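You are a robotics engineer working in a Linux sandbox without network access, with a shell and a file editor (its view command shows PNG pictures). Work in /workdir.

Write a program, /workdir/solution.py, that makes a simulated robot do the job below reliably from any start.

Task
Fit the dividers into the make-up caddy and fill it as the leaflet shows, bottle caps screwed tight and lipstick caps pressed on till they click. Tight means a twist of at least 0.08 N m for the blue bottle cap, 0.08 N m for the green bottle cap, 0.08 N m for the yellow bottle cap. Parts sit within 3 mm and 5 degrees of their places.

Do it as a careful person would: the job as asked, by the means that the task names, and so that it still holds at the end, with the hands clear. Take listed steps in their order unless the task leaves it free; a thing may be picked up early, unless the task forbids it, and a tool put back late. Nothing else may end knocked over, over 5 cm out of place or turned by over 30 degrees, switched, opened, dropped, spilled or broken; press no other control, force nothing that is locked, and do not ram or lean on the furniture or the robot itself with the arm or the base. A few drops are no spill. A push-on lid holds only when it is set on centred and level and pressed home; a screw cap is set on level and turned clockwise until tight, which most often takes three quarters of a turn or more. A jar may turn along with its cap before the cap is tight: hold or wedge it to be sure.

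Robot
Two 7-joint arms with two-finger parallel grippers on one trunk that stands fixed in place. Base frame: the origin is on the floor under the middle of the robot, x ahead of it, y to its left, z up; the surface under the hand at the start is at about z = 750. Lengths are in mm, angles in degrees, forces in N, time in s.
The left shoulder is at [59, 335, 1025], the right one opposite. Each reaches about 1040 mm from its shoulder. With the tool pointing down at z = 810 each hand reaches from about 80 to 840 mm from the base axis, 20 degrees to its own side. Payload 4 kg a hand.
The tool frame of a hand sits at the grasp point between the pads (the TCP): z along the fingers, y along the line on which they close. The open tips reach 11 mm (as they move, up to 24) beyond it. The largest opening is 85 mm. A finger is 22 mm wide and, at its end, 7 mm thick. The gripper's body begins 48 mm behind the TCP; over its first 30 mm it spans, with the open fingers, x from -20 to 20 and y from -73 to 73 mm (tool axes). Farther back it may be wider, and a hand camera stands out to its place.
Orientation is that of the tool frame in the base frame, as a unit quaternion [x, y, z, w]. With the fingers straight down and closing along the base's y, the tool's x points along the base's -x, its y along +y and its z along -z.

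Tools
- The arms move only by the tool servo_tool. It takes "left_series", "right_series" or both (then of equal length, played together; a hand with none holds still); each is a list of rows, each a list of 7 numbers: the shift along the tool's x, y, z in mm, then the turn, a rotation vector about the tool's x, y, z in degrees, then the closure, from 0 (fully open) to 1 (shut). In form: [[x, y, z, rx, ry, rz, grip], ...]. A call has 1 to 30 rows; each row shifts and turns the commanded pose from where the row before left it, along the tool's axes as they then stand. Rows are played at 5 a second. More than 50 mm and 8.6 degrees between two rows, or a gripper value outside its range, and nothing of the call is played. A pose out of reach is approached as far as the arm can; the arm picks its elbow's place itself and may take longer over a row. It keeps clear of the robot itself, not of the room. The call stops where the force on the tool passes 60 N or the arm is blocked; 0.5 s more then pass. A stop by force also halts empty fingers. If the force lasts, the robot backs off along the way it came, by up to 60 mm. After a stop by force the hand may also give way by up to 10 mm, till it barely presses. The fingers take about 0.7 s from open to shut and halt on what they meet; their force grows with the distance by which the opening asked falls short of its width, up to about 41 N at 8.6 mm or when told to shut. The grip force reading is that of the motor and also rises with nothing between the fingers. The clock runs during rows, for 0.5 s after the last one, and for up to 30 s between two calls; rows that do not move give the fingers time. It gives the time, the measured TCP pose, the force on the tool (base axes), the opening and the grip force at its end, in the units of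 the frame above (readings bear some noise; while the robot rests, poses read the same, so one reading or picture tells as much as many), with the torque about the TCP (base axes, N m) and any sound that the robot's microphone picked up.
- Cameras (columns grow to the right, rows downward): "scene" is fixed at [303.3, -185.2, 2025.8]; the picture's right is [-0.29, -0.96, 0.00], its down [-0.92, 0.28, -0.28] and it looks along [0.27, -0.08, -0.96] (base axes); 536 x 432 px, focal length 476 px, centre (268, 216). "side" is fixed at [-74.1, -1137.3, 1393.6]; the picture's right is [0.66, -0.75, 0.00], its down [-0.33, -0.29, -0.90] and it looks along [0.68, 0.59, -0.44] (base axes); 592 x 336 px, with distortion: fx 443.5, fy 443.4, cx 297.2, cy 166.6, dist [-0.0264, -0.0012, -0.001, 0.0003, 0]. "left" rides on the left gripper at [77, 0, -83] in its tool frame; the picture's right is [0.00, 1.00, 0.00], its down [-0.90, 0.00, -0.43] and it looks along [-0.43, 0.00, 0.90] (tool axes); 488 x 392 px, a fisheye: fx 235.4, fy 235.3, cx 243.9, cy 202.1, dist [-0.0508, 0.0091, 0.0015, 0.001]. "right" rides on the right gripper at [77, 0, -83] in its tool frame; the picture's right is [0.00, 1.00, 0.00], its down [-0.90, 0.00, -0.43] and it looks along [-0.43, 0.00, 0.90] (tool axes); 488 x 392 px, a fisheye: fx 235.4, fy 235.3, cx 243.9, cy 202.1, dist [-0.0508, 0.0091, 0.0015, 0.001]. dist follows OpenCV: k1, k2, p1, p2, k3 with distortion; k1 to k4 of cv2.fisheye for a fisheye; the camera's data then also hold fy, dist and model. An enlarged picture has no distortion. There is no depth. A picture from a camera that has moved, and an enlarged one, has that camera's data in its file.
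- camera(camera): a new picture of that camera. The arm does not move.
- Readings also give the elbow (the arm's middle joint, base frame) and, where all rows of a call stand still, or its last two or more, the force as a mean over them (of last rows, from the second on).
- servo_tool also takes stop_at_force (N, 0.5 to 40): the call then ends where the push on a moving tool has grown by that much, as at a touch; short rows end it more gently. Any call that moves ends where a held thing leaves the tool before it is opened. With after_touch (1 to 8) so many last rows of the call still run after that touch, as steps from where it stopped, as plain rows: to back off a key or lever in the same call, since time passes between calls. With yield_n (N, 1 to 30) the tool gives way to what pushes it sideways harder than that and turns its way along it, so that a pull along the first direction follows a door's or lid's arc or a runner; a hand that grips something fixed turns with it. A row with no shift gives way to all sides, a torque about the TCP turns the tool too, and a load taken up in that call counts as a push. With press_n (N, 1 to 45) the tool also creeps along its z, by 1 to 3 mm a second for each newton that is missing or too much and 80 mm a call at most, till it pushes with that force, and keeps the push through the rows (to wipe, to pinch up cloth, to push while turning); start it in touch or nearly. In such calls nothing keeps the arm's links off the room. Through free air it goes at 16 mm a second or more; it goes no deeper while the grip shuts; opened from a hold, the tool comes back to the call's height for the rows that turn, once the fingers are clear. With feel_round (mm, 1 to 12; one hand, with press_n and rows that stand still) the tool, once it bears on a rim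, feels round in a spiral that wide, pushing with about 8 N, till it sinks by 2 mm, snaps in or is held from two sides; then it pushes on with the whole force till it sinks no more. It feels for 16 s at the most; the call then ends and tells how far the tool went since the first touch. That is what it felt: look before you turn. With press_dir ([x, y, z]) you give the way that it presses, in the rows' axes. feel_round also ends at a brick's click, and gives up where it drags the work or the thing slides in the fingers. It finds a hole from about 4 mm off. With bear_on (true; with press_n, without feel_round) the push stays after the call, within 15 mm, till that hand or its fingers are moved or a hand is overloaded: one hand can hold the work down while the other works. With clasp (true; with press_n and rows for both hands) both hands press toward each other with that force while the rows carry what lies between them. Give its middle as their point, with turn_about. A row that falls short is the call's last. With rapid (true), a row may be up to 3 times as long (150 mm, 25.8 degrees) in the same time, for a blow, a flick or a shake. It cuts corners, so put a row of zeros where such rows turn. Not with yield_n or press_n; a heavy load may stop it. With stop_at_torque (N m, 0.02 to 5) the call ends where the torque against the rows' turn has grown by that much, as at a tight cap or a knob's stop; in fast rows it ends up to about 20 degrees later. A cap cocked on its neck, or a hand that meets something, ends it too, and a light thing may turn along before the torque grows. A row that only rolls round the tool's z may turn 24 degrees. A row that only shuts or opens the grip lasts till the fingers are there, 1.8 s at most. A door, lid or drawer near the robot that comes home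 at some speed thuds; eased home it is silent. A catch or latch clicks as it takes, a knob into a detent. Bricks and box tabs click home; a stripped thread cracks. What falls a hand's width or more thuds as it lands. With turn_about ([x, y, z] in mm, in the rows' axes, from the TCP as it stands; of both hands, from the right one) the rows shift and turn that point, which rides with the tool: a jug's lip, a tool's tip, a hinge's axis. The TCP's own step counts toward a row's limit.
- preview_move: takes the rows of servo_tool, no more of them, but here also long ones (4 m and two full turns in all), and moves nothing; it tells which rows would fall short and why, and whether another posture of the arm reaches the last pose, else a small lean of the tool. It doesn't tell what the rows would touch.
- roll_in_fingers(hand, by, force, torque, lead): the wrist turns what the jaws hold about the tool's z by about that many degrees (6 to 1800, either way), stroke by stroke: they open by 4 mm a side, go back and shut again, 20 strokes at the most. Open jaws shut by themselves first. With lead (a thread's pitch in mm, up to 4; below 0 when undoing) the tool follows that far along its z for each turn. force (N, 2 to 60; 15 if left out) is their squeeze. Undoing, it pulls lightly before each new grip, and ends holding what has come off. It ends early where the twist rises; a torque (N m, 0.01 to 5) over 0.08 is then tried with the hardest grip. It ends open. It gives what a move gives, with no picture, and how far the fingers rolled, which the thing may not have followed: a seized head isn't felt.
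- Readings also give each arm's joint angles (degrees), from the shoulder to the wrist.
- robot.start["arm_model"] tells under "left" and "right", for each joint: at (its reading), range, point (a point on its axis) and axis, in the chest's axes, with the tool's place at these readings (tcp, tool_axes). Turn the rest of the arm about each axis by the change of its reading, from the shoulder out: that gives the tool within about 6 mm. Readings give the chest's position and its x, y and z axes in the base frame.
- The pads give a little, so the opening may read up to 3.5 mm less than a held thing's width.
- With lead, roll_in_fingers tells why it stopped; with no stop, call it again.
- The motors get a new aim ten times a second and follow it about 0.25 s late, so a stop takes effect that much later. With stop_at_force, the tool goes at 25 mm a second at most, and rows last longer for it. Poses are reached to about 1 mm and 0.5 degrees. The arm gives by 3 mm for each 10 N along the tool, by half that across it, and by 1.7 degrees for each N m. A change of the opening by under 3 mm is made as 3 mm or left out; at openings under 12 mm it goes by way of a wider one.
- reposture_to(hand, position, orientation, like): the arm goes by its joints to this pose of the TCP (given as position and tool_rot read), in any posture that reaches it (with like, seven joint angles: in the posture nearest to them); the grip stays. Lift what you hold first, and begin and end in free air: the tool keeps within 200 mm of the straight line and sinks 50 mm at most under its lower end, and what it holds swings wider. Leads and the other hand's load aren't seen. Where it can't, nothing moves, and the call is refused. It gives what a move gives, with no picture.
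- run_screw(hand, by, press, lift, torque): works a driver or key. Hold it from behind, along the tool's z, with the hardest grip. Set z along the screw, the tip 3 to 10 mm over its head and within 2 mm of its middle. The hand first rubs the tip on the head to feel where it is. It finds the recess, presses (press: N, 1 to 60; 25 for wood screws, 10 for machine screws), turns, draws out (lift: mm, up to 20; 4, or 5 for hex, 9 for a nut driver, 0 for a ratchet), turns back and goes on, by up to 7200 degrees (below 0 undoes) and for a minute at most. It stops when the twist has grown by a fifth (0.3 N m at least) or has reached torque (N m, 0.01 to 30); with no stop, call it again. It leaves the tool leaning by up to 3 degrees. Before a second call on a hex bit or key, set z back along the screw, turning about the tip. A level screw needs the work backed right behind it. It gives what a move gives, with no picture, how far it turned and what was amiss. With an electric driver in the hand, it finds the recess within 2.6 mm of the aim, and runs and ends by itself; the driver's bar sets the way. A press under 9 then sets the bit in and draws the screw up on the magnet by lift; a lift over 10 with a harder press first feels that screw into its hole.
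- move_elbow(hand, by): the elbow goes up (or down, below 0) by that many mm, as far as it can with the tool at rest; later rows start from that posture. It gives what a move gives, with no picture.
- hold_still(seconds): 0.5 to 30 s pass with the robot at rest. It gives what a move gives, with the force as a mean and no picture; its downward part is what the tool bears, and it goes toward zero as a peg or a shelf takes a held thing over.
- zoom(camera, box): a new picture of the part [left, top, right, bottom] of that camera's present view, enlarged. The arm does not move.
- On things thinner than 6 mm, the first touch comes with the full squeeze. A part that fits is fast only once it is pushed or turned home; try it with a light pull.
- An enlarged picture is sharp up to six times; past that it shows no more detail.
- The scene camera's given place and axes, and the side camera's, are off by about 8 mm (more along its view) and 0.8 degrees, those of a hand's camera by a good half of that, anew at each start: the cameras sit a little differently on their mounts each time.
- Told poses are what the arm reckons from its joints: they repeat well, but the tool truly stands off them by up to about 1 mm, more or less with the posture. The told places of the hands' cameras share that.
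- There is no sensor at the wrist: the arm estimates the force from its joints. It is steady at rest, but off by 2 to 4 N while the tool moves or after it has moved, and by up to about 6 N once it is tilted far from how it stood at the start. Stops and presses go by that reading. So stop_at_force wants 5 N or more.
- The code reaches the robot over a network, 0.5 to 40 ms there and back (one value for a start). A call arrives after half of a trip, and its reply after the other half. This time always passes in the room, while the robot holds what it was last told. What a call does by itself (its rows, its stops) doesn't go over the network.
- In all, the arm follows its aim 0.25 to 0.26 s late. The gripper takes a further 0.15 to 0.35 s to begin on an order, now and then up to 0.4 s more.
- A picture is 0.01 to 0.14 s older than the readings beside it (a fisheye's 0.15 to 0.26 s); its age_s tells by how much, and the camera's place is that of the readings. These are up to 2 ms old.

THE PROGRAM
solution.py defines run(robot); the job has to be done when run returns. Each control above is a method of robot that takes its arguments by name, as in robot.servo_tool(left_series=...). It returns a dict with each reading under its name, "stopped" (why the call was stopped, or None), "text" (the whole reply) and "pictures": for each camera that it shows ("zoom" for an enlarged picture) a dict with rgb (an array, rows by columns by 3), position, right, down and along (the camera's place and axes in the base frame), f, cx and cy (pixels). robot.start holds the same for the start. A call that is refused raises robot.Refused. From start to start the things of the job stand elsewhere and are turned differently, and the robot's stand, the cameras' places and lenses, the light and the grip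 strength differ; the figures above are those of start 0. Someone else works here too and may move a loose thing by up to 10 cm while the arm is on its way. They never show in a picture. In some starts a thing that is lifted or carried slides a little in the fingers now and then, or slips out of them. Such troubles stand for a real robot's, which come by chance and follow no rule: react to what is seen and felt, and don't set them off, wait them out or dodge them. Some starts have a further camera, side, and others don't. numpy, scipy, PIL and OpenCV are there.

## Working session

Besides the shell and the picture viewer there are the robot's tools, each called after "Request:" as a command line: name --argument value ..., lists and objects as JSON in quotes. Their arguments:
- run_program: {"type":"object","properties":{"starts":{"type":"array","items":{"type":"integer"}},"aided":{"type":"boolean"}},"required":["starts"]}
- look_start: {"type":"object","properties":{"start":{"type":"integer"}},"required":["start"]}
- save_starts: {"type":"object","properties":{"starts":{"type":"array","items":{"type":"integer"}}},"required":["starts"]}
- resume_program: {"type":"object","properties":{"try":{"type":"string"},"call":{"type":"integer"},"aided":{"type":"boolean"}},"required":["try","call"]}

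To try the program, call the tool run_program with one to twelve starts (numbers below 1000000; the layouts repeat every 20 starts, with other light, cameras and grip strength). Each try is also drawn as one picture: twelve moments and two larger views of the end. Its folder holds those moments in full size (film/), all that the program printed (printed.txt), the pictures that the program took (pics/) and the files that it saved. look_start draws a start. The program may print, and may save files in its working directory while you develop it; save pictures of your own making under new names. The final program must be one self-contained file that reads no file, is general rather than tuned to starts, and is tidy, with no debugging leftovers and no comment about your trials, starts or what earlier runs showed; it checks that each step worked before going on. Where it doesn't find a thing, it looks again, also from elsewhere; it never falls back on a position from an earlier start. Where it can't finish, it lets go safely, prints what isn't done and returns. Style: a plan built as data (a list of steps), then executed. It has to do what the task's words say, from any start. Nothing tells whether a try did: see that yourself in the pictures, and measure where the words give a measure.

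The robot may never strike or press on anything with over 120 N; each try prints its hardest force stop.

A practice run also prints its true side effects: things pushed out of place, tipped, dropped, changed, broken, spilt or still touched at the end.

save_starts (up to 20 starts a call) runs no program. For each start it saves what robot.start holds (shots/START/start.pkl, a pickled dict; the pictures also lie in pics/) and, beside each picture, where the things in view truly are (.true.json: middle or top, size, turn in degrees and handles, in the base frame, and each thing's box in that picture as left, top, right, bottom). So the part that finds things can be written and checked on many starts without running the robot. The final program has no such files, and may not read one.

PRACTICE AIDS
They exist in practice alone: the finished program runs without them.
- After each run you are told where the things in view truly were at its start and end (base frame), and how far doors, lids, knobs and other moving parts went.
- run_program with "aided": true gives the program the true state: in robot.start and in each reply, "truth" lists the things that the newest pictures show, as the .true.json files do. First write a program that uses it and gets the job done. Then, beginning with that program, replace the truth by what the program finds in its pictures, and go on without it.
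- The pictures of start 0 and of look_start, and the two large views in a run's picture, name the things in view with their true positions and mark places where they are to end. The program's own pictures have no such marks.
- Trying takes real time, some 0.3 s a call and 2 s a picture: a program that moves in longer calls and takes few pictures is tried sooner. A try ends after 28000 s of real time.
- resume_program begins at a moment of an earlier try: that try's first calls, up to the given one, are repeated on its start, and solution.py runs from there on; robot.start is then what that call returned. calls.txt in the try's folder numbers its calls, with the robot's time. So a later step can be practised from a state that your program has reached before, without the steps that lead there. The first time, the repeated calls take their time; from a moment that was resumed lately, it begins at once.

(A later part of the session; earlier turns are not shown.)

Request:
run_program --starts '[127,124,113,114,115,116,118,119,100,101,103,105]'

```text
start 127: the program ran to its end; ended at 508 s after 296 calls; force stops 0; side effects: none; picture: runs/037_start127/film.png
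truly, at the start (base frame, mm): cream make-up caddy middle [613.0, 119.0, 775.0], turned -80.0 degrees; long pink divider middle [758.0, 319.0, 780.0], turned -90.0 degrees; short pink divider middle [758.0, 271.0, 780.0], turned -90.0 degrees; short pink divider middle [758.0, 223.0, 780.0], turned -90.0 degrees; red lipstick middle [833.0, 84.0, 791.0], turned -136.0 degrees; orange lipstick middle [590.0, -41.0, 791.0], turned 157.0 degrees; purple lipstick middle [651.0, 246.0, 791.0], turned -100.0 degrees; blue lotion bottle middle [870.0, -310.0, 789.0], turned 53.0 degrees; green lotion bottle middle [557.0, -164.0, 792.0], turned -73.0 degrees; yellow lotion bottle middle [723.0, -240.0, 792.0], turned 49.0 degrees; red lipstick cap middle [635.0, -209.0, 773.0], turned 104.0 degrees; orange lipstick cap middle [700.0, -100.0, 773.0], turned -134.0 degrees; purple lipstick cap middle [567.0, -228.0, 773.0], turned -133.0 degrees; blue bottle cap middle [751.0, 100.0, 766.0], turned -57.0 degrees; green bottle cap middle [646.0, -103.0, 766.0], turned 99.0 degrees; yellow bottle cap middle [835.0, -201.0, 766.0], turned -63.0 degrees
truly, at the end (base frame, mm): cream make-up caddy middle [365.0, 0.0, 769.0], turned -90.0 degrees; long pink divider middle [360.0, 0.0, 776.0], turned 0.0 degrees; short pink divider middle [758.0, 271.0, 780.0], turned -90.0 degrees; short pink divider middle [758.0, 223.0, 780.0], turned -90.0 degrees; red lipstick middle [833.0, 84.0, 791.0], turned -136.0 degrees; orange lipstick middle [590.0, -41.0, 791.0], turned 157.0 degrees; purple lipstick middle [651.0, 246.0, 791.0], turned -100.0 degrees; blue lotion bottle middle [870.0, -310.0, 789.0], turned 53.0 degrees; green lotion bottle middle [557.0, -164.0, 792.0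], turned -73.0 degrees; yellow lotion bottle middle [723.0, -240.0, 792.0], turned 49.0 degrees; red lipstick cap middle [635.0, -209.0, 773.0], turned 104.0 degrees; orange lipstick cap middle [700.0, -100.0, 773.0], turned -134.0 degrees; purple lipstick cap middle [567.0, -228.0, 773.0], turned -133.0 degrees; blue bottle cap middle [751.0, 100.0, 766.0], turned -57.0 degrees; green bottle cap middle [646.0, -103.0, 766.0], turned 99.0 degrees; yellow bottle cap middle [835.0, -201.0, 766.0], turned -63.0 degrees
long divider: the pink long divider has slipped from the fingers
long divider: the left arm did not arrive (out of reach)
long divider: the right arm did not arrive (out of reach)
long divider: the right arm did not arrive (out of reach)
long divider: the right arm did not arrive (out of reach)
long divider: the right arm did not arrive (out of reach)
long divider: the right arm did not arrive (out of reach)
long divider: the right arm did not arrive (out of reach)
long divider: the right arm did not arrive (out of reach)
long divider: the right arm did not arrive (out of reach)
Not done: long divider, first short divider, second short divider, blue bottle, green bottle, yellow bottle, blue bottle cap, green bottle cap, yellow bottle cap, red lipstick, orange lipstick, purple lipstick, red lipstick cap, orange lipstick cap, purple lipstick cap, all parts

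start 124: the program ran to its end; ended at 1255 s after 872 calls; force stops 0; side effects: none; picture: runs/037_start124/film.png
truly, at the start (base frame, mm): cream make-up caddy middle [644.0, -97.0, 775.0], turned 12.0 degrees; long pink divider middle [714.0, 240.0, 780.0], turned -90.0 degrees; short pink divider middle [714.0, 192.0, 780.0], turned -90.0 degrees; short pink divider middle [714.0, 144.0, 780.0], turned -90.0 degrees; red lipstick middle [504.0, 45.0, 791.0], turned 77.0 degrees; orange lipstick middle [508.0, 170.0, 791.0], turned 18.0 degrees; purple lipstick middle [525.0, -43.0, 791.0], turned 24.0 degrees; blue lotion bottle middle [620.0, -220.0, 792.0], turned 73.0 degrees; green lotion bottle middle [780.0, -273.0, 792.0], turned -5.0 degrees; yellow lotion bottle middle [680.0, 66.0, 792.0], turned -109.0 degrees; red lipstick cap middle [732.0, -311.0, 773.0], turned -84.0 degrees; orange lipstick cap middle [826.0, -344.0, 767.0], turned -86.0 degrees; purple lipstick cap middle [645.0, -340.0, 773.0], turned 147.0 degrees; blue bottle cap middle [737.0, 31.0, 766.0], turned -169.0 degrees; green bottle cap middle [787.0, 158.0, 766.0], turned 11.0 degrees; yellow bottle cap middle [531.0, -283.0, 766.0], turned -31.0 degrees
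truly, at the end (base frame, mm): cream make-up caddy middle [365.0, 0.0, 769.0], turned 90.0 degrees; long pink divider middle [370.0, 0.0, 776.0], turned 180.0 degrees; short pink divider middle [365.0, 21.0, 776.0], turned 90.0 degrees; short pink divider middle [365.0, -23.0, 776.0], turned 90.0 degrees; red lipstick middle [386.0, -45.0, 793.0], turned 90.0 degrees; orange lipstick middle [388.0, 0.0, 793.0], turned 26.0 degrees; purple lipstick middle [388.0, 44.0, 793.0], turned 34.0 degrees; blue lotion bottle middle [348.0, -45.0, 794.0], turned -180.0 degrees; green lotion bottle middle [348.0, -1.0, 794.0], turned 90.0 degrees; yellow lotion bottle middle [347.0, 44.0, 794.0], turned -90.0 degrees; red lipstick cap middle [386.0, -45.0, 818.0], turned -77.0 degrees; orange lipstick cap middle [388.0, 0.0, 818.0], turned -27.0 degrees; purple lipstick cap middle [388.0, 44.0, 818.0], turned 171.0 degrees; blue bottle cap middle [348.0, -45.0, 830.0], turned -86.0 degrees; green bottle cap middle [348.0, -1.0, 830.0], turned 88.0 degrees; yellow bottle cap middle [347.0, 44.0, 830.0], turned 110.0 degrees
The caddy is filled.

start 113: the program ran to its end; ended at 1335 s after 918 calls; force stops 0; side effects: none; picture: runs/037_start113/film.png
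truly, at the start (base frame, mm): cream make-up caddy middle [642.0, 18.0, 775.0], turned -13.0 degrees; long pink divider middle [686.0, 242.0, 780.0], turned -87.0 degrees; short pink divider middle [688.0, 194.0, 780.0], turned -87.0 degrees; short pink divider middle [690.0, 146.0, 780.0], turned -87.0 degrees; red lipstick middle [541.0, 282.0, 791.0], turned 72.0 degrees; orange lipstick middle [611.0, 130.0, 791.0], turned -111.0 degrees; purple lipstick middle [765.0, 133.0, 791.0], turned 163.0 degrees; blue lotion bottle middle [555.0, -460.0, 766.0], turned -155.0 degrees; green lotion bottle middle [547.0, -180.0, 792.0], turned -134.0 degrees; yellow lotion bottle middle [757.0, -151.0, 792.0], turned 11.0 degrees; red lipstick cap middle [661.0, -349.0, 773.0], turned 106.0 degrees; orange lipstick cap middle [647.0, -242.0, 773.0], turned 39.0 degrees; purple lipstick cap middle [681.0, -89.0, 773.0], turned -141.0 degrees; blue bottle cap middle [755.0, -292.0, 766.0], turned 10.0 degrees; green bottle cap middle [496.0, 196.0, 766.0], turned 41.0 degrees; yellow bottle cap middle [535.0, 46.0, 766.0], turned -179.0 degrees
truly, at the end (base frame, mm): cream make-up caddy middle [366.0, -1.0, 769.0], turned 89.0 degrees; long pink divider middle [371.0, -2.0, 776.0], turned 179.0 degrees; short pink divider middle [365.0, -24.0, 776.0], turned 89.0 degrees; short pink divider middle [366.0, 20.0, 776.0], turned 89.0 degrees; red lipstick middle [388.0, -46.0, 793.0], turned 97.0 degrees; orange lipstick middle [388.0, -2.0, 793.0], turned -84.0 degrees; purple lipstick middle [387.0, 42.0, 793.0], turned 8.0 degrees; blue lotion bottle middle [348.0, -46.0, 794.0], turned 90.0 degrees; green lotion bottle middle [349.0, -1.0, 794.0], turned -1.0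 degrees; yellow lotion bottle middle [349.0, 43.0, 794.0], turned 89.0 degrees; red lipstick cap middle [388.0, -46.0, 818.0], turned 93.0 degrees; orange lipstick cap middle [388.0, -2.0, 818.0], turned 59.0 degrees; purple lipstick cap middle [387.0, 42.0, 818.0], turned -92.0 degrees; blue bottle cap middle [348.0, -46.0, 830.0], turned -175.0 degrees; green bottle cap middle [349.0, -1.0, 830.0], turned 115.0 degrees; yellow bottle cap middle [349.0, 43.0, 830.0], turned -107.0 degrees
green bottle: the green bottle does not go in
purple lipstick cap: the purple lipstick cap has shifted in the fingers
The caddy is filled.

start 114: the program ran to its end; ended at 1462 s after 1005 calls; force stops 0; side effects: none; picture: runs/037_start114/film.png
truly, at the start (base frame, mm): cream make-up caddy middle [639.0, 119.0, 775.0], turned 93.0 degrees; long pink divider middle [689.0, 333.0, 780.0], turned -86.0 degrees; short pink divider middle [693.0, 285.0, 780.0], turned -86.0 degrees; short pink divider middle [696.0, 237.0, 780.0], turned -86.0 degrees; red lipstick middle [756.0, 367.0, 791.0], turned -49.0 degrees; orange lipstick middle [692.0, -91.0, 791.0], turned 109.0 degrees; purple lipstick middle [607.0, 8.0, 791.0], turned 76.0 degrees; blue lotion bottle middle [621.0, -208.0, 792.0], turned -64.0 degrees; green lotion bottle middle [704.0, -246.0, 792.0], turned -168.0 degrees; yellow lotion bottle middle [552.0, -249.0, 792.0], turned -123.0 degrees; red lipstick cap middle [747.0, -147.0, 773.0], turned -162.0 degrees; orange lipstick cap middle [547.0, 109.0, 773.0], turned -6.0 degrees; purple lipstick cap middle [571.0, -113.0, 773.0], turned 142.0 degrees; blue bottle cap middle [713.0, -39.0, 766.0], turned -155.0 degrees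; green bottle cap middle [775.0, 210.0, 766.0], turned 45.0 degrees; yellow bottle cap middle [771.0, -77.0, 766.0], turned 154.0 degrees
truly, at the end (base frame, mm): cream make-up caddy middle [367.0, 0.0, 769.0], turned 89.0 degrees; long pink divider middle [372.0, -1.0, 776.0], turned 179.0 degrees; short pink divider middle [367.0, 22.0, 776.0], turned 89.0 degrees; short pink divider middle [367.0, -22.0, 776.0], turned 89.0 degrees; red lipstick middle [388.0, -45.0, 793.0], turned 96.0 degrees; orange lipstick middle [390.0, 0.0, 793.0], turned 127.0 degrees; purple lipstick middle [390.0, 44.0, 793.0], turned 87.0 degrees; blue lotion bottle middle [349.0, -44.0, 794.0], turned 89.0 degrees; green lotion bottle middle [350.0, 0.0, 794.0], turned -1.0 degrees; yellow lotion bottle middle [350.0, 45.0, 794.0], turned 0.0 degrees; red lipstick cap middle [388.0, -45.0, 818.0], turned 126.0 degrees; orange lipstick cap middle [390.0, 0.0, 818.0], turned -33.0 degrees; purple lipstick cap middle [390.0, 44.0, 818.0], turned 153.0 degrees; blue bottle cap middle [349.0, -44.0, 830.0], turned -9.0 degrees; green bottle cap middle [350.0, 0.0, 830.0], turned -138.0 degrees; yellow bottle cap middle [350.0, 45.0, 830.0], turned -84.0 degrees
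purple lipstick: the purple lipstick has slipped from the fingers
red lipstick cap: the red lipstick cap is not where it was
The caddy is filled.

start 115: the program ran to its end; ended at 1432 s after 965 calls; force stops 0; side effects: none; picture: runs/037_start115/film.png
truly, at the start (base frame, mm): cream make-up caddy middle [532.0, -14.0, 775.0], turned -43.0 degrees; long pink divider middle [707.0, 205.0, 780.0], turned -90.0 degrees; short pink divider middle [707.0, 157.0, 780.0], turned -90.0 degrees; short pink divider middle [706.0, 109.0, 780.0], turned -90.0 degrees; red lipstick middle [502.0, 187.0, 791.0], turned 157.0 degrees; orange lipstick middle [505.0, 252.0, 791.0], turned -37.0 degrees; purple lipstick middle [674.0, 305.0, 761.0], turned -2.0 degrees; blue lotion bottle middle [582.0, -189.0, 792.0], turned 155.0 degrees; green lotion bottle middle [844.0, -331.0, 766.0], turned 33.0 degrees; yellow lotion bottle middle [634.0, -279.0, 792.0], turned -10.0 degrees; red lipstick cap middle [626.0, -429.0, 773.0], turned 6.0 degrees; orange lipstick cap middle [487.0, -328.0, 773.0], turned 116.0 degrees; purple lipstick cap middle [699.0, -119.0, 773.0], turned -38.0 degrees; blue bottle cap middle [539.0, -394.0, 766.0], turned -112.0 degrees; green bottle cap middle [557.0, 148.0, 766.0], turned 180.0 degrees; yellow bottle cap middle [699.0, -28.0, 766.0], turned -26.0 degrees
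truly, at the end (base frame, mm): cream make-up caddy middle [366.0, 1.0, 769.0], turned 90.0 degrees; long pink divider middle [371.0, 0.0, 776.0], turned 180.0 degrees; short pink divider middle [366.0, 23.0, 776.0], turned 90.0 degrees; short pink divider middle [365.0, -21.0, 776.0], turned 90.0 degrees; red lipstick middle [388.0, -44.0, 793.0], turned -171.0 degrees; orange lipstick middle [389.0, 1.0, 793.0], turned -3.0 degrees; purple lipstick middle [388.0, 45.0, 793.0], turned 158.0 degrees; blue lotion bottle middle [349.0, -43.0, 794.0], turned -90.0 degrees; green lotion bottle middle [348.0, 0.0, 794.0], turned 0.0 degrees; yellow lotion bottle middle [349.0, 46.0, 794.0], turned 90.0 degrees; red lipstick cap middle [388.0, -44.0, 818.0], turned -31.0 degrees; orange lipstick cap middle [389.0, 1.0, 818.0], turned 157.0 degrees; purple lipstick cap middle [388.0, 45.0, 818.0], turned -38.0 degrees; blue bottle cap middle [349.0, -43.0, 830.0], turned 39.0 degrees; green bottle cap middle [348.0, 0.0, 830.0], turned -120.0 degrees; yellow bottle cap middle [349.0, 46.0, 830.0], turned 42.0 degrees
yellow bottle: the yellow bottle has slipped from the fingers
The caddy is filled.

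start 116: the program ran to its end; ended at 1243 s after 862 calls; force stops 0; side effects: none; picture: runs/037_start116/film.png
truly, at the start (base frame, mm): cream make-up caddy middle [613.0, 58.0, 775.0], turned -88.0 degrees; long pink divider middle [700.0, 354.0, 780.0], turned -88.0 degrees; short pink divider middle [701.0, 306.0, 780.0], turned -88.0 degrees; short pink divider middle [702.0, 258.0, 780.0], turned -88.0 degrees; red lipstick middle [545.0, 254.0, 791.0], turned 61.0 degrees; orange lipstick middle [540.0, 402.0, 791.0], turned 51.0 degrees; purple lipstick middle [486.0, 184.0, 791.0], turned 178.0 degrees; blue lotion bottle middle [643.0, -149.0, 792.0], turned 110.0 degrees; green lotion bottle middle [703.0, -243.0, 792.0], turned 46.0 degrees; yellow lotion bottle middle [538.0, -119.0, 792.0], turned 147.0 degrees; red lipstick cap middle [628.0, -249.0, 773.0], turned 29.0 degrees; orange lipstick cap middle [641.0, -200.0, 773.0], turned -54.0 degrees; purple lipstick cap middle [513.0, -253.0, 773.0], turned -160.0 degrees; blue bottle cap middle [609.0, -62.0, 766.0], turned 43.0 degrees; green bottle cap middle [529.0, 154.0, 766.0], turned 71.0 degrees; yellow bottle cap middle [737.0, -67.0, 766.0], turned -147.0 degrees
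truly, at the end (base frame, mm): cream make-up caddy middle [367.0, 1.0, 769.0], turned -90.0 degrees; long pink divider middle [361.0, 1.0, 776.0], turned 180.0 degrees; short pink divider middle [367.0, -21.0, 776.0], turned -90.0 degrees; short pink divider middle [367.0, 23.0, 776.0], turned -90.0 degrees; red lipstick middle [346.0, 45.0, 793.0], turned 25.0 degrees; orange lipstick middle [343.0, 0.0, 793.0], turned 38.0 degrees; purple lipstick middle [345.0, -44.0, 793.0], turned -61.0 degrees; blue lotion bottle middle [384.0, 45.0, 794.0], turned -91.0 degrees; green lotion bottle middle [384.0, 0.0, 794.0], turned 179.0 degrees; yellow lotion bottle middle [384.0, -44.0, 794.0], turned -90.0 degrees; red lipstick cap middle [346.0, 45.0, 818.0], turned -5.0 degrees; orange lipstick cap middle [343.0, 0.0, 818.0], turned -29.0 degrees; purple lipstick cap middle [345.0, -44.0, 818.0], turned -146.0 degrees; blue bottle cap middle [384.0, 45.0, 830.0], turned -167.0 degrees; green bottle cap middle [384.0, 0.0, 830.0], turned 124.0 degrees; yellow bottle cap middle [384.0, -44.0, 830.0], turned -27.0 degrees
The caddy is filled.

start 118: the program ran to its end; ended at 1205 s after 814 calls; force stops 0; side effects: none; picture: runs/037_start118/film.png
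truly, at the start (base frame, mm): cream make-up caddy middle [668.0, -2.0, 775.0], turned 88.0 degrees; long pink divider middle [701.0, 278.0, 780.0], turned -89.0 degrees; short pink divider middle [703.0, 230.0, 780.0], turned -89.0 degrees; short pink divider middle [704.0, 182.0, 780.0], turned -89.0 degrees; red lipstick middle [556.0, 197.0, 791.0], turned -177.0 degrees; orange lipstick middle [504.0, 329.0, 791.0], turned -174.0 degrees; purple lipstick middle [669.0, 113.0, 791.0], turned -1.0 degrees; blue lotion bottle middle [654.0, -272.0, 792.0], turned 90.0 degrees; green lotion bottle middle [751.0, -44.0, 792.0], turned 116.0 degrees; yellow lotion bottle middle [534.0, -226.0, 792.0], turned 58.0 degrees; red lipstick cap middle [514.0, -343.0, 773.0], turned 126.0 degrees; orange lipstick cap middle [525.0, -142.0, 773.0], turned -57.0 degrees; purple lipstick cap middle [521.0, 17.0, 773.0], turned -88.0 degrees; blue bottle cap middle [642.0, -328.0, 766.0], turned 34.0 degrees; green bottle cap middle [661.0, -132.0, 766.0], turned -175.0 degrees; yellow bottle cap middle [495.0, 169.0, 766.0], turned 68.0 degrees
truly, at the end (base frame, mm): cream make-up caddy middle [366.0, 0.0, 769.0], turned 89.0 degrees; long pink divider middle [372.0, 0.0, 776.0], turned 179.0 degrees; short pink divider middle [366.0, -22.0, 776.0], turned 90.0 degrees; short pink divider middle [366.0, 21.0, 776.0], turned 89.0 degrees; red lipstick middle [388.0, -46.0, 793.0], turned -169.0 degrees; orange lipstick middle [387.0, 0.0, 793.0], turned -118.0 degrees; purple lipstick middle [390.0, 44.0, 793.0], turned 16.0 degrees; blue lotion bottle middle [349.0, -44.0, 794.0], turned -90.0 degrees; green lotion bottle middle [350.0, 0.0, 794.0], turned 0.0 degrees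; yellow lotion bottle middle [350.0, 44.0, 794.0], turned -180.0 degrees; red lipstick cap middle [388.0, -46.0, 818.0], turned 123.0 degrees; orange lipstick cap middle [387.0, 0.0, 818.0], turned -72.0 degrees; purple lipstick cap middle [390.0, 44.0, 818.0], turned -125.0 degrees; blue bottle cap middle [349.0, -44.0, 830.0], turned -147.0 degrees; green bottle cap middle [350.0, 0.0, 830.0], turned -18.0 degrees; yellow bottle cap middle [350.0, 44.0, 830.0], turned 142.0 degrees
The caddy is filled.

start 119: the program ran to its end; ended at 1252 s after 841 calls; force stops 0; side effects: none; picture: runs/037_start119/film.png
truly, at the start (base frame, mm): cream make-up caddy middle [727.0, -47.0, 775.0], turned 22.0 degrees; long pink divider middle [762.0, 249.0, 780.0], turned -91.0 degrees; short pink divider middle [761.0, 201.0, 780.0], turned -91.0 degrees; short pink divider middle [760.0, 153.0, 780.0], turned -91.0 degrees; red lipstick middle [638.0, 305.0, 791.0], turned -66.0 degrees; orange lipstick middle [685.0, 153.0, 791.0], turned 165.0 degrees; purple lipstick middle [615.0, 243.0, 791.0], turned -7.0 degrees; blue lotion bottle middle [872.0, -367.0, 786.0], turned -104.0 degrees; green lotion bottle middle [760.0, -282.0, 792.0], turned 61.0 degrees; yellow lotion bottle middle [537.0, -349.0, 792.0], turned -29.0 degrees; red lipstick cap middle [665.0, -325.0, 773.0], turned -58.0 degrees; orange lipstick cap middle [587.0, -380.0, 773.0], turned -157.0 degrees; purple lipstick cap middle [537.0, -78.0, 773.0], turned 132.0 degrees; blue bottle cap middle [697.0, -182.0, 766.0], turned -26.0 degrees; green bottle cap middle [767.0, -223.0, 766.0], turned -48.0 degrees; yellow bottle cap middle [595.0, 62.0, 766.0], turned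 -156.0 degrees
truly, at the end (base frame, mm): cream make-up caddy middle [368.0, 1.0, 769.0], turned 89.0 degrees; long pink divider middle [374.0, 0.0, 776.0], turned 179.0 degrees; short pink divider middle [368.0, -22.0, 776.0], turned 89.0 degrees; short pink divider middle [369.0, 22.0, 776.0], turned 89.0 degrees; red lipstick middle [390.0, -45.0, 793.0], turned 7.0 degrees; orange lipstick middle [391.0, 0.0, 793.0], turned -171.0 degrees; purple lipstick middle [393.0, 45.0, 793.0], turned 4.0 degrees; blue lotion bottle middle [350.0, -42.0, 794.0], turned -1.0 degrees; green lotion bottle middle [352.0, 2.0, 794.0], turned 179.0 degrees; yellow lotion bottle middle [353.0, 44.0, 794.0], turned 88.0 degrees; red lipstick cap middle [390.0, -45.0, 818.0], turned -55.0 degrees; orange lipstick cap middle [391.0, 0.0, 818.0], turned -145.0 degrees; purple lipstick cap middle [393.0, 45.0, 818.0], turned 117.0 degrees; blue bottle cap middle [350.0, -42.0, 830.0], turned 99.0 degrees; green bottle cap middle [352.0, 2.0, 830.0], turned 118.0 degrees; yellow bottle cap middle [353.0, 44.0, 830.0], turned -90.0 degrees
The caddy is filled.

start 100: the program ran to its end; ended at 1246 s after 848 calls; force stops 0; side effects: none; picture: runs/037_start100/film.png
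truly, at the start (base frame, mm): cream make-up caddy middle [613.0, -8.0, 775.0], turned 97.0 degrees; long pink divider middle [756.0, 247.0, 780.0], turned -93.0 degrees; short pink divider middle [754.0, 199.0, 780.0], turned -93.0 degrees; short pink divider middle [752.0, 151.0, 780.0], turned -93.0 degrees; red lipstick middle [545.0, 282.0, 791.0], turned -18.0 degrees; orange lipstick middle [620.0, 112.0, 791.0], turned -112.0 degrees; purple lipstick middle [780.0, -51.0, 791.0], turned -65.0 degrees; blue lotion bottle middle [786.0, -302.0, 792.0], turned 108.0 degrees; green lotion bottle middle [547.0, -312.0, 792.0], turned -108.0 degrees; yellow lotion bottle middle [694.0, -87.0, 792.0], turned -90.0 degrees; red lipstick cap middle [693.0, -371.0, 773.0], turned 135.0 degrees; orange lipstick cap middle [647.0, -211.0, 773.0], turned -115.0 degrees; purple lipstick cap middle [559.0, -380.0, 773.0], turned 82.0 degrees; blue bottle cap middle [709.0, -155.0, 766.0], turned -21.0 degrees; green bottle cap middle [584.0, 189.0, 766.0], turned -168.0 degrees; yellow bottle cap middle [753.0, -211.0, 766.0], turned 115.0 degrees
truly, at the end (base frame, mm): cream make-up caddy middle [368.0, 1.0, 769.0], turned 90.0 degrees; long pink divider middle [373.0, 1.0, 776.0], turned 180.0 degrees; short pink divider middle [368.0, 22.0, 776.0], turned 90.0 degrees; short pink divider middle [368.0, -22.0, 776.0], turned 90.0 degrees; red lipstick middle [391.0, -44.0, 793.0], turned -6.0 degrees; orange lipstick middle [391.0, 0.0, 793.0], turned -85.0 degrees; purple lipstick middle [390.0, 44.0, 793.0], turned -41.0 degrees; blue lotion bottle middle [351.0, -43.0, 794.0], turned 180.0 degrees; green lotion bottle middle [351.0, 1.0, 794.0], turned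 90.0 degrees; yellow lotion bottle middle [350.0, 45.0, 794.0], turned 0.0 degrees; red lipstick cap middle [391.0, -44.0, 818.0], turned 121.0 degrees; orange lipstick cap middle [391.0, 0.0, 818.0], turned -72.0 degrees; purple lipstick cap middle [390.0, 44.0, 818.0], turned 137.0 degrees; blue bottle cap middle [351.0, -43.0, 830.0], turned 117.0 degrees; green bottle cap middle [351.0, 1.0, 830.0], turned -121.0 degrees; yellow bottle cap middle [350.0, 45.0, 830.0], turned 62.0 degrees
caddy: the cream caddy is not where it was
The caddy is filled.

start 101: the program did not end by itself; ended at 53 s after 34 calls; force stops 0; side effects: none; picture: runs/037_start101/film.png
truly, at the start (base frame, mm): cream make-up caddy middle [598.0, 24.0, 775.0], turned -89.0 degrees; long pink divider middle [689.0, 318.0, 780.0], turned -89.0 degrees; short pink divider middle [690.0, 270.0, 780.0], turned -89.0 degrees; short pink divider middle [690.0, 222.0, 780.0], turned -89.0 degrees; red lipstick middle [576.0, 224.0, 791.0], turned -169.0 degrees; orange lipstick middle [750.0, 357.0, 791.0], turned -142.0 degrees; purple lipstick middle [751.0, 128.0, 791.0], turned 20.0 degrees; blue lotion bottle middle [759.0, -125.0, 792.0], turned -16.0 degrees; green lotion bottle middle [503.0, -114.0, 792.0], turned -119.0 degrees; yellow lotion bottle middle [549.0, -228.0, 792.0], turned -123.0 degrees; red lipstick cap middle [661.0, -184.0, 773.0], turned -22.0 degrees; orange lipstick cap middle [762.0, -183.0, 773.0], turned 29.0 degrees; purple lipstick cap middle [672.0, 37.0, 773.0], turned 1.0 degrees; blue bottle cap middle [508.0, -25.0, 766.0], turned 76.0 degrees; green bottle cap middle [497.0, 33.0, 766.0], turned 44.0 degrees; yellow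 bottle cap middle [691.0, 122.0, 766.0], turned -76.0 degrees
truly, at the end (base frame, mm): cream make-up caddy middle [598.0, 24.0, 775.0], turned -89.0 degrees; long pink divider middle [689.0, 318.0, 780.0], turned -89.0 degrees; short pink divider middle [690.0, 270.0, 780.0], turned -89.0 degrees; short pink divider middle [690.0, 222.0, 780.0], turned -89.0 degrees; red lipstick middle [576.0, 224.0, 791.0], turned -169.0 degrees; orange lipstick middle [750.0, 357.0, 791.0], turned -142.0 degrees; purple lipstick middle [751.0, 128.0, 791.0], turned 20.0 degrees; blue lotion bottle middle [759.0, -125.0, 792.0], turned -16.0 degrees; green lotion bottle middle [503.0, -114.0, 792.0], turned -119.0 degrees; yellow lotion bottle middle [549.0, -228.0, 792.0], turned -123.0 degrees; red lipstick cap middle [661.0, -184.0, 773.0], turned -22.0 degrees; orange lipstick cap middle [762.0, -183.0, 773.0], turned 29.0 degrees; purple lipstick cap middle [672.0, 37.0, 773.0], turned 1.0 degrees; blue bottle cap middle [508.0, -25.0, 766.0], turned 76.0 degrees; green bottle cap middle [497.0, 33.0, 766.0], turned 44.0 degrees; yellow bottle cap middle [691.0, 122.0, 766.0], turned -76.0 degrees

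start 103: the program ran to its end; ended at 1445 s after 984 calls; force stops 0; side effects: none; picture: runs/037_start103/film.png
truly, at the start (base frame, mm): cream make-up caddy middle [606.0, -26.0, 775.0], turned -87.0 degrees; long pink divider middle [688.0, 271.0, 780.0], turned -87.0 degrees; short pink divider middle [690.0, 223.0, 780.0], turned -87.0 degrees; short pink divider middle [692.0, 175.0, 780.0], turned -87.0 degrees; red lipstick middle [613.0, 88.0, 791.0], turned 90.0 degrees; orange lipstick middle [761.0, 173.0, 791.0], turned -129.0 degrees; purple lipstick middle [512.0, 160.0, 791.0], turned -177.0 degrees; blue lotion bottle middle [693.0, 7.0, 792.0], turned 40.0 degrees; green lotion bottle middle [751.0, -4.0, 792.0], turned -179.0 degrees; yellow lotion bottle middle [509.0, -126.0, 792.0], turned -89.0 degrees; red lipstick cap middle [508.0, -57.0, 773.0], turned 111.0 degrees; orange lipstick cap middle [719.0, -332.0, 773.0], turned -152.0 degrees; purple lipstick cap middle [634.0, -199.0, 773.0], turned 174.0 degrees; blue bottle cap middle [558.0, -185.0, 766.0], turned -66.0 degrees; green bottle cap middle [568.0, 81.0, 766.0], turned -109.0 degrees; yellow bottle cap middle [487.0, -14.0, 766.0], turned -103.0 degrees
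truly, at the end (base frame, mm): cream make-up caddy middle [367.0, -2.0, 769.0], turned -91.0 degrees; long pink divider middle [361.0, -1.0, 776.0], turned 179.0 degrees; short pink divider middle [366.0, -23.0, 776.0], turned -91.0 degrees; short pink divider middle [367.0, 21.0, 776.0], turned -91.0 degrees; red lipstick middle [347.0, 42.0, 793.0], turned 56.0 degrees; orange lipstick middle [345.0, -2.0, 793.0], turned -115.0 degrees; purple lipstick middle [344.0, -45.0, 793.0], turned 152.0 degrees; blue lotion bottle middle [385.0, 43.0, 794.0], turned -1.0 degrees; green lotion bottle middle [383.0, -2.0, 794.0], turned -92.0 degrees; yellow lotion bottle middle [382.0, -47.0, 794.0], turned -2.0 degrees; red lipstick cap middle [347.0, 42.0, 818.0], turned 88.0 degrees; orange lipstick cap middle [345.0, -2.0, 818.0], turned 128.0 degrees; purple lipstick cap middle [344.0, -45.0, 818.0], turned 157.0 degrees; blue bottle cap middle [385.0, 43.0, 830.0], turned 98.0 degrees; green bottle cap middle [383.0, -2.0, 830.0], turned -27.0 degrees; yellow bottle cap middle [382.0, -47.0, 830.0], turned -28.0 degrees
orange lipstick cap: the orange lipstick cap has slipped from the fingers
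purple lipstick cap: the purple lipstick cap has slipped from the fingers
The caddy is filled.

start 105: the program ran to its end; ended at 1223 s after 840 calls; force stops 0; side effects: none; picture: runs/037_start105/film.png
truly, at the start (base frame, mm): cream make-up caddy middle [635.0, -91.0, 775.0], turned 99.0 degrees; long pink divider middle [699.0, 153.0, 780.0], turned -89.0 degrees; short pink divider middle [700.0, 105.0, 780.0], turned -89.0 degrees; short pink divider middle [701.0, 57.0, 780.0], turned -89.0 degrees; red lipstick middle [604.0, -200.0, 791.0], turned -164.0 degrees; orange lipstick middle [528.0, 64.0, 791.0], turned 80.0 degrees; purple lipstick middle [533.0, 204.0, 791.0], turned -48.0 degrees; blue lotion bottle middle [626.0, -311.0, 792.0], turned -99.0 degrees; green lotion bottle middle [532.0, -426.0, 792.0], turned -137.0 degrees; yellow lotion bottle middle [758.0, -28.0, 792.0], turned -104.0 degrees; red lipstick cap middle [531.0, -488.0, 773.0], turned -102.0 degrees; orange lipstick cap middle [695.0, -252.0, 773.0], turned 122.0 degrees; purple lipstick cap middle [513.0, -183.0, 773.0], turned -129.0 degrees; blue bottle cap middle [530.0, -275.0, 766.0], turned -133.0 degrees; green bottle cap middle [682.0, -376.0, 766.0], turned -176.0 degrees; yellow bottle cap middle [511.0, -20.0, 766.0], turned -138.0 degrees
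truly, at the end (base frame, mm): cream make-up caddy middle [367.0, 2.0, 769.0], turned -90.0 degrees; long pink divider middle [362.0, 2.0, 776.0], turned 180.0 degrees; short pink divider middle [367.0, -20.0, 776.0], turned -90.0 degrees; short pink divider middle [367.0, 24.0, 776.0], turned -90.0 degrees; red lipstick middle [345.0, 46.0, 793.0], turned 155.0 degrees; orange lipstick middle [346.0, 2.0, 793.0], turned 33.0 degrees; purple lipstick middle [345.0, -43.0, 793.0], turned 70.0 degrees; blue lotion bottle middle [385.0, 46.0, 794.0], turned 89.0 degrees; green lotion bottle middle [384.0, 2.0, 794.0], turned -1.0 degrees; yellow lotion bottle middle [384.0, -43.0, 794.0], turned 89.0 degrees; red lipstick cap middle [345.0, 46.0, 818.0], turned -88.0 degrees; orange lipstick cap middle [346.0, 2.0, 818.0], turned 129.0 degrees; purple lipstick cap middle [345.0, -43.0, 818.0], turned -160.0 degrees; blue bottle cap middle [385.0, 46.0, 830.0], turned 55.0 degrees; green bottle cap middle [384.0, 2.0, 830.0], turned -48.0 degrees; yellow bottle cap middle [384.0, -43.0, 830.0], turned -29.0 degrees
The caddy is filled.
```

```bash
cd /workdir; ls runs | tail -15; echo; cat runs/037_start101/printed.txt | head -30; echo ---; tail -5 runs/037_start101/calls.txt | cut -c1-200; echo ---; cat runs/037_start127/printed.txt | head -40; free -m; nproc; wc -l src/*.py
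```

```text
036_start111
036_start112
036_start117
037_start100
037_start101
037_start103
037_start105
037_start113
037_start114
037_start115
037_start116
037_start118
037_start119
037_start124
037_start127

---
30 50.7 s hold_still
31 50.7 s camera
32 52.4 s servo_tool
33 53.4 s hold_still
34 53.4 s camera
---
long divider: the pink long divider has slipped from the fingers
long divider: the left arm did not arrive (out of reach)
long divider: the right arm did not arrive (out of reach)
long divider: the right arm did not arrive (out of reach)
long divider: the right arm did not arrive (out of reach)
long divider: the right arm did not arrive (out of reach)
long divider: the right arm did not arrive (out of reach)
long divider: the right arm did not arrive (out of reach)
long divider: the right arm did not arrive (out of reach)
long divider: the right arm did not arrive (out of reach)
Not done: long divider, first short divider, second short divider, blue bottle, green bottle, yellow bottle, blue bottle cap, green bottle cap, yellow bottle cap, red lipstick, orange lipstick, purple lipstick, red lipstick cap, orange lipstick cap, purple lipstick cap, all parts
               total        used        free      shared  buff/cache   available
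Mem:            3984         352        3605          13         263        3631
Swap:              0           0           0
2
  277 src/a_geometry.py
  241 src/b_vision.py
  170 src/c_search.py
  236 src/d_arm.py
  102 src/e_grasp.py
  669 src/f_job.py
 1695 total
```

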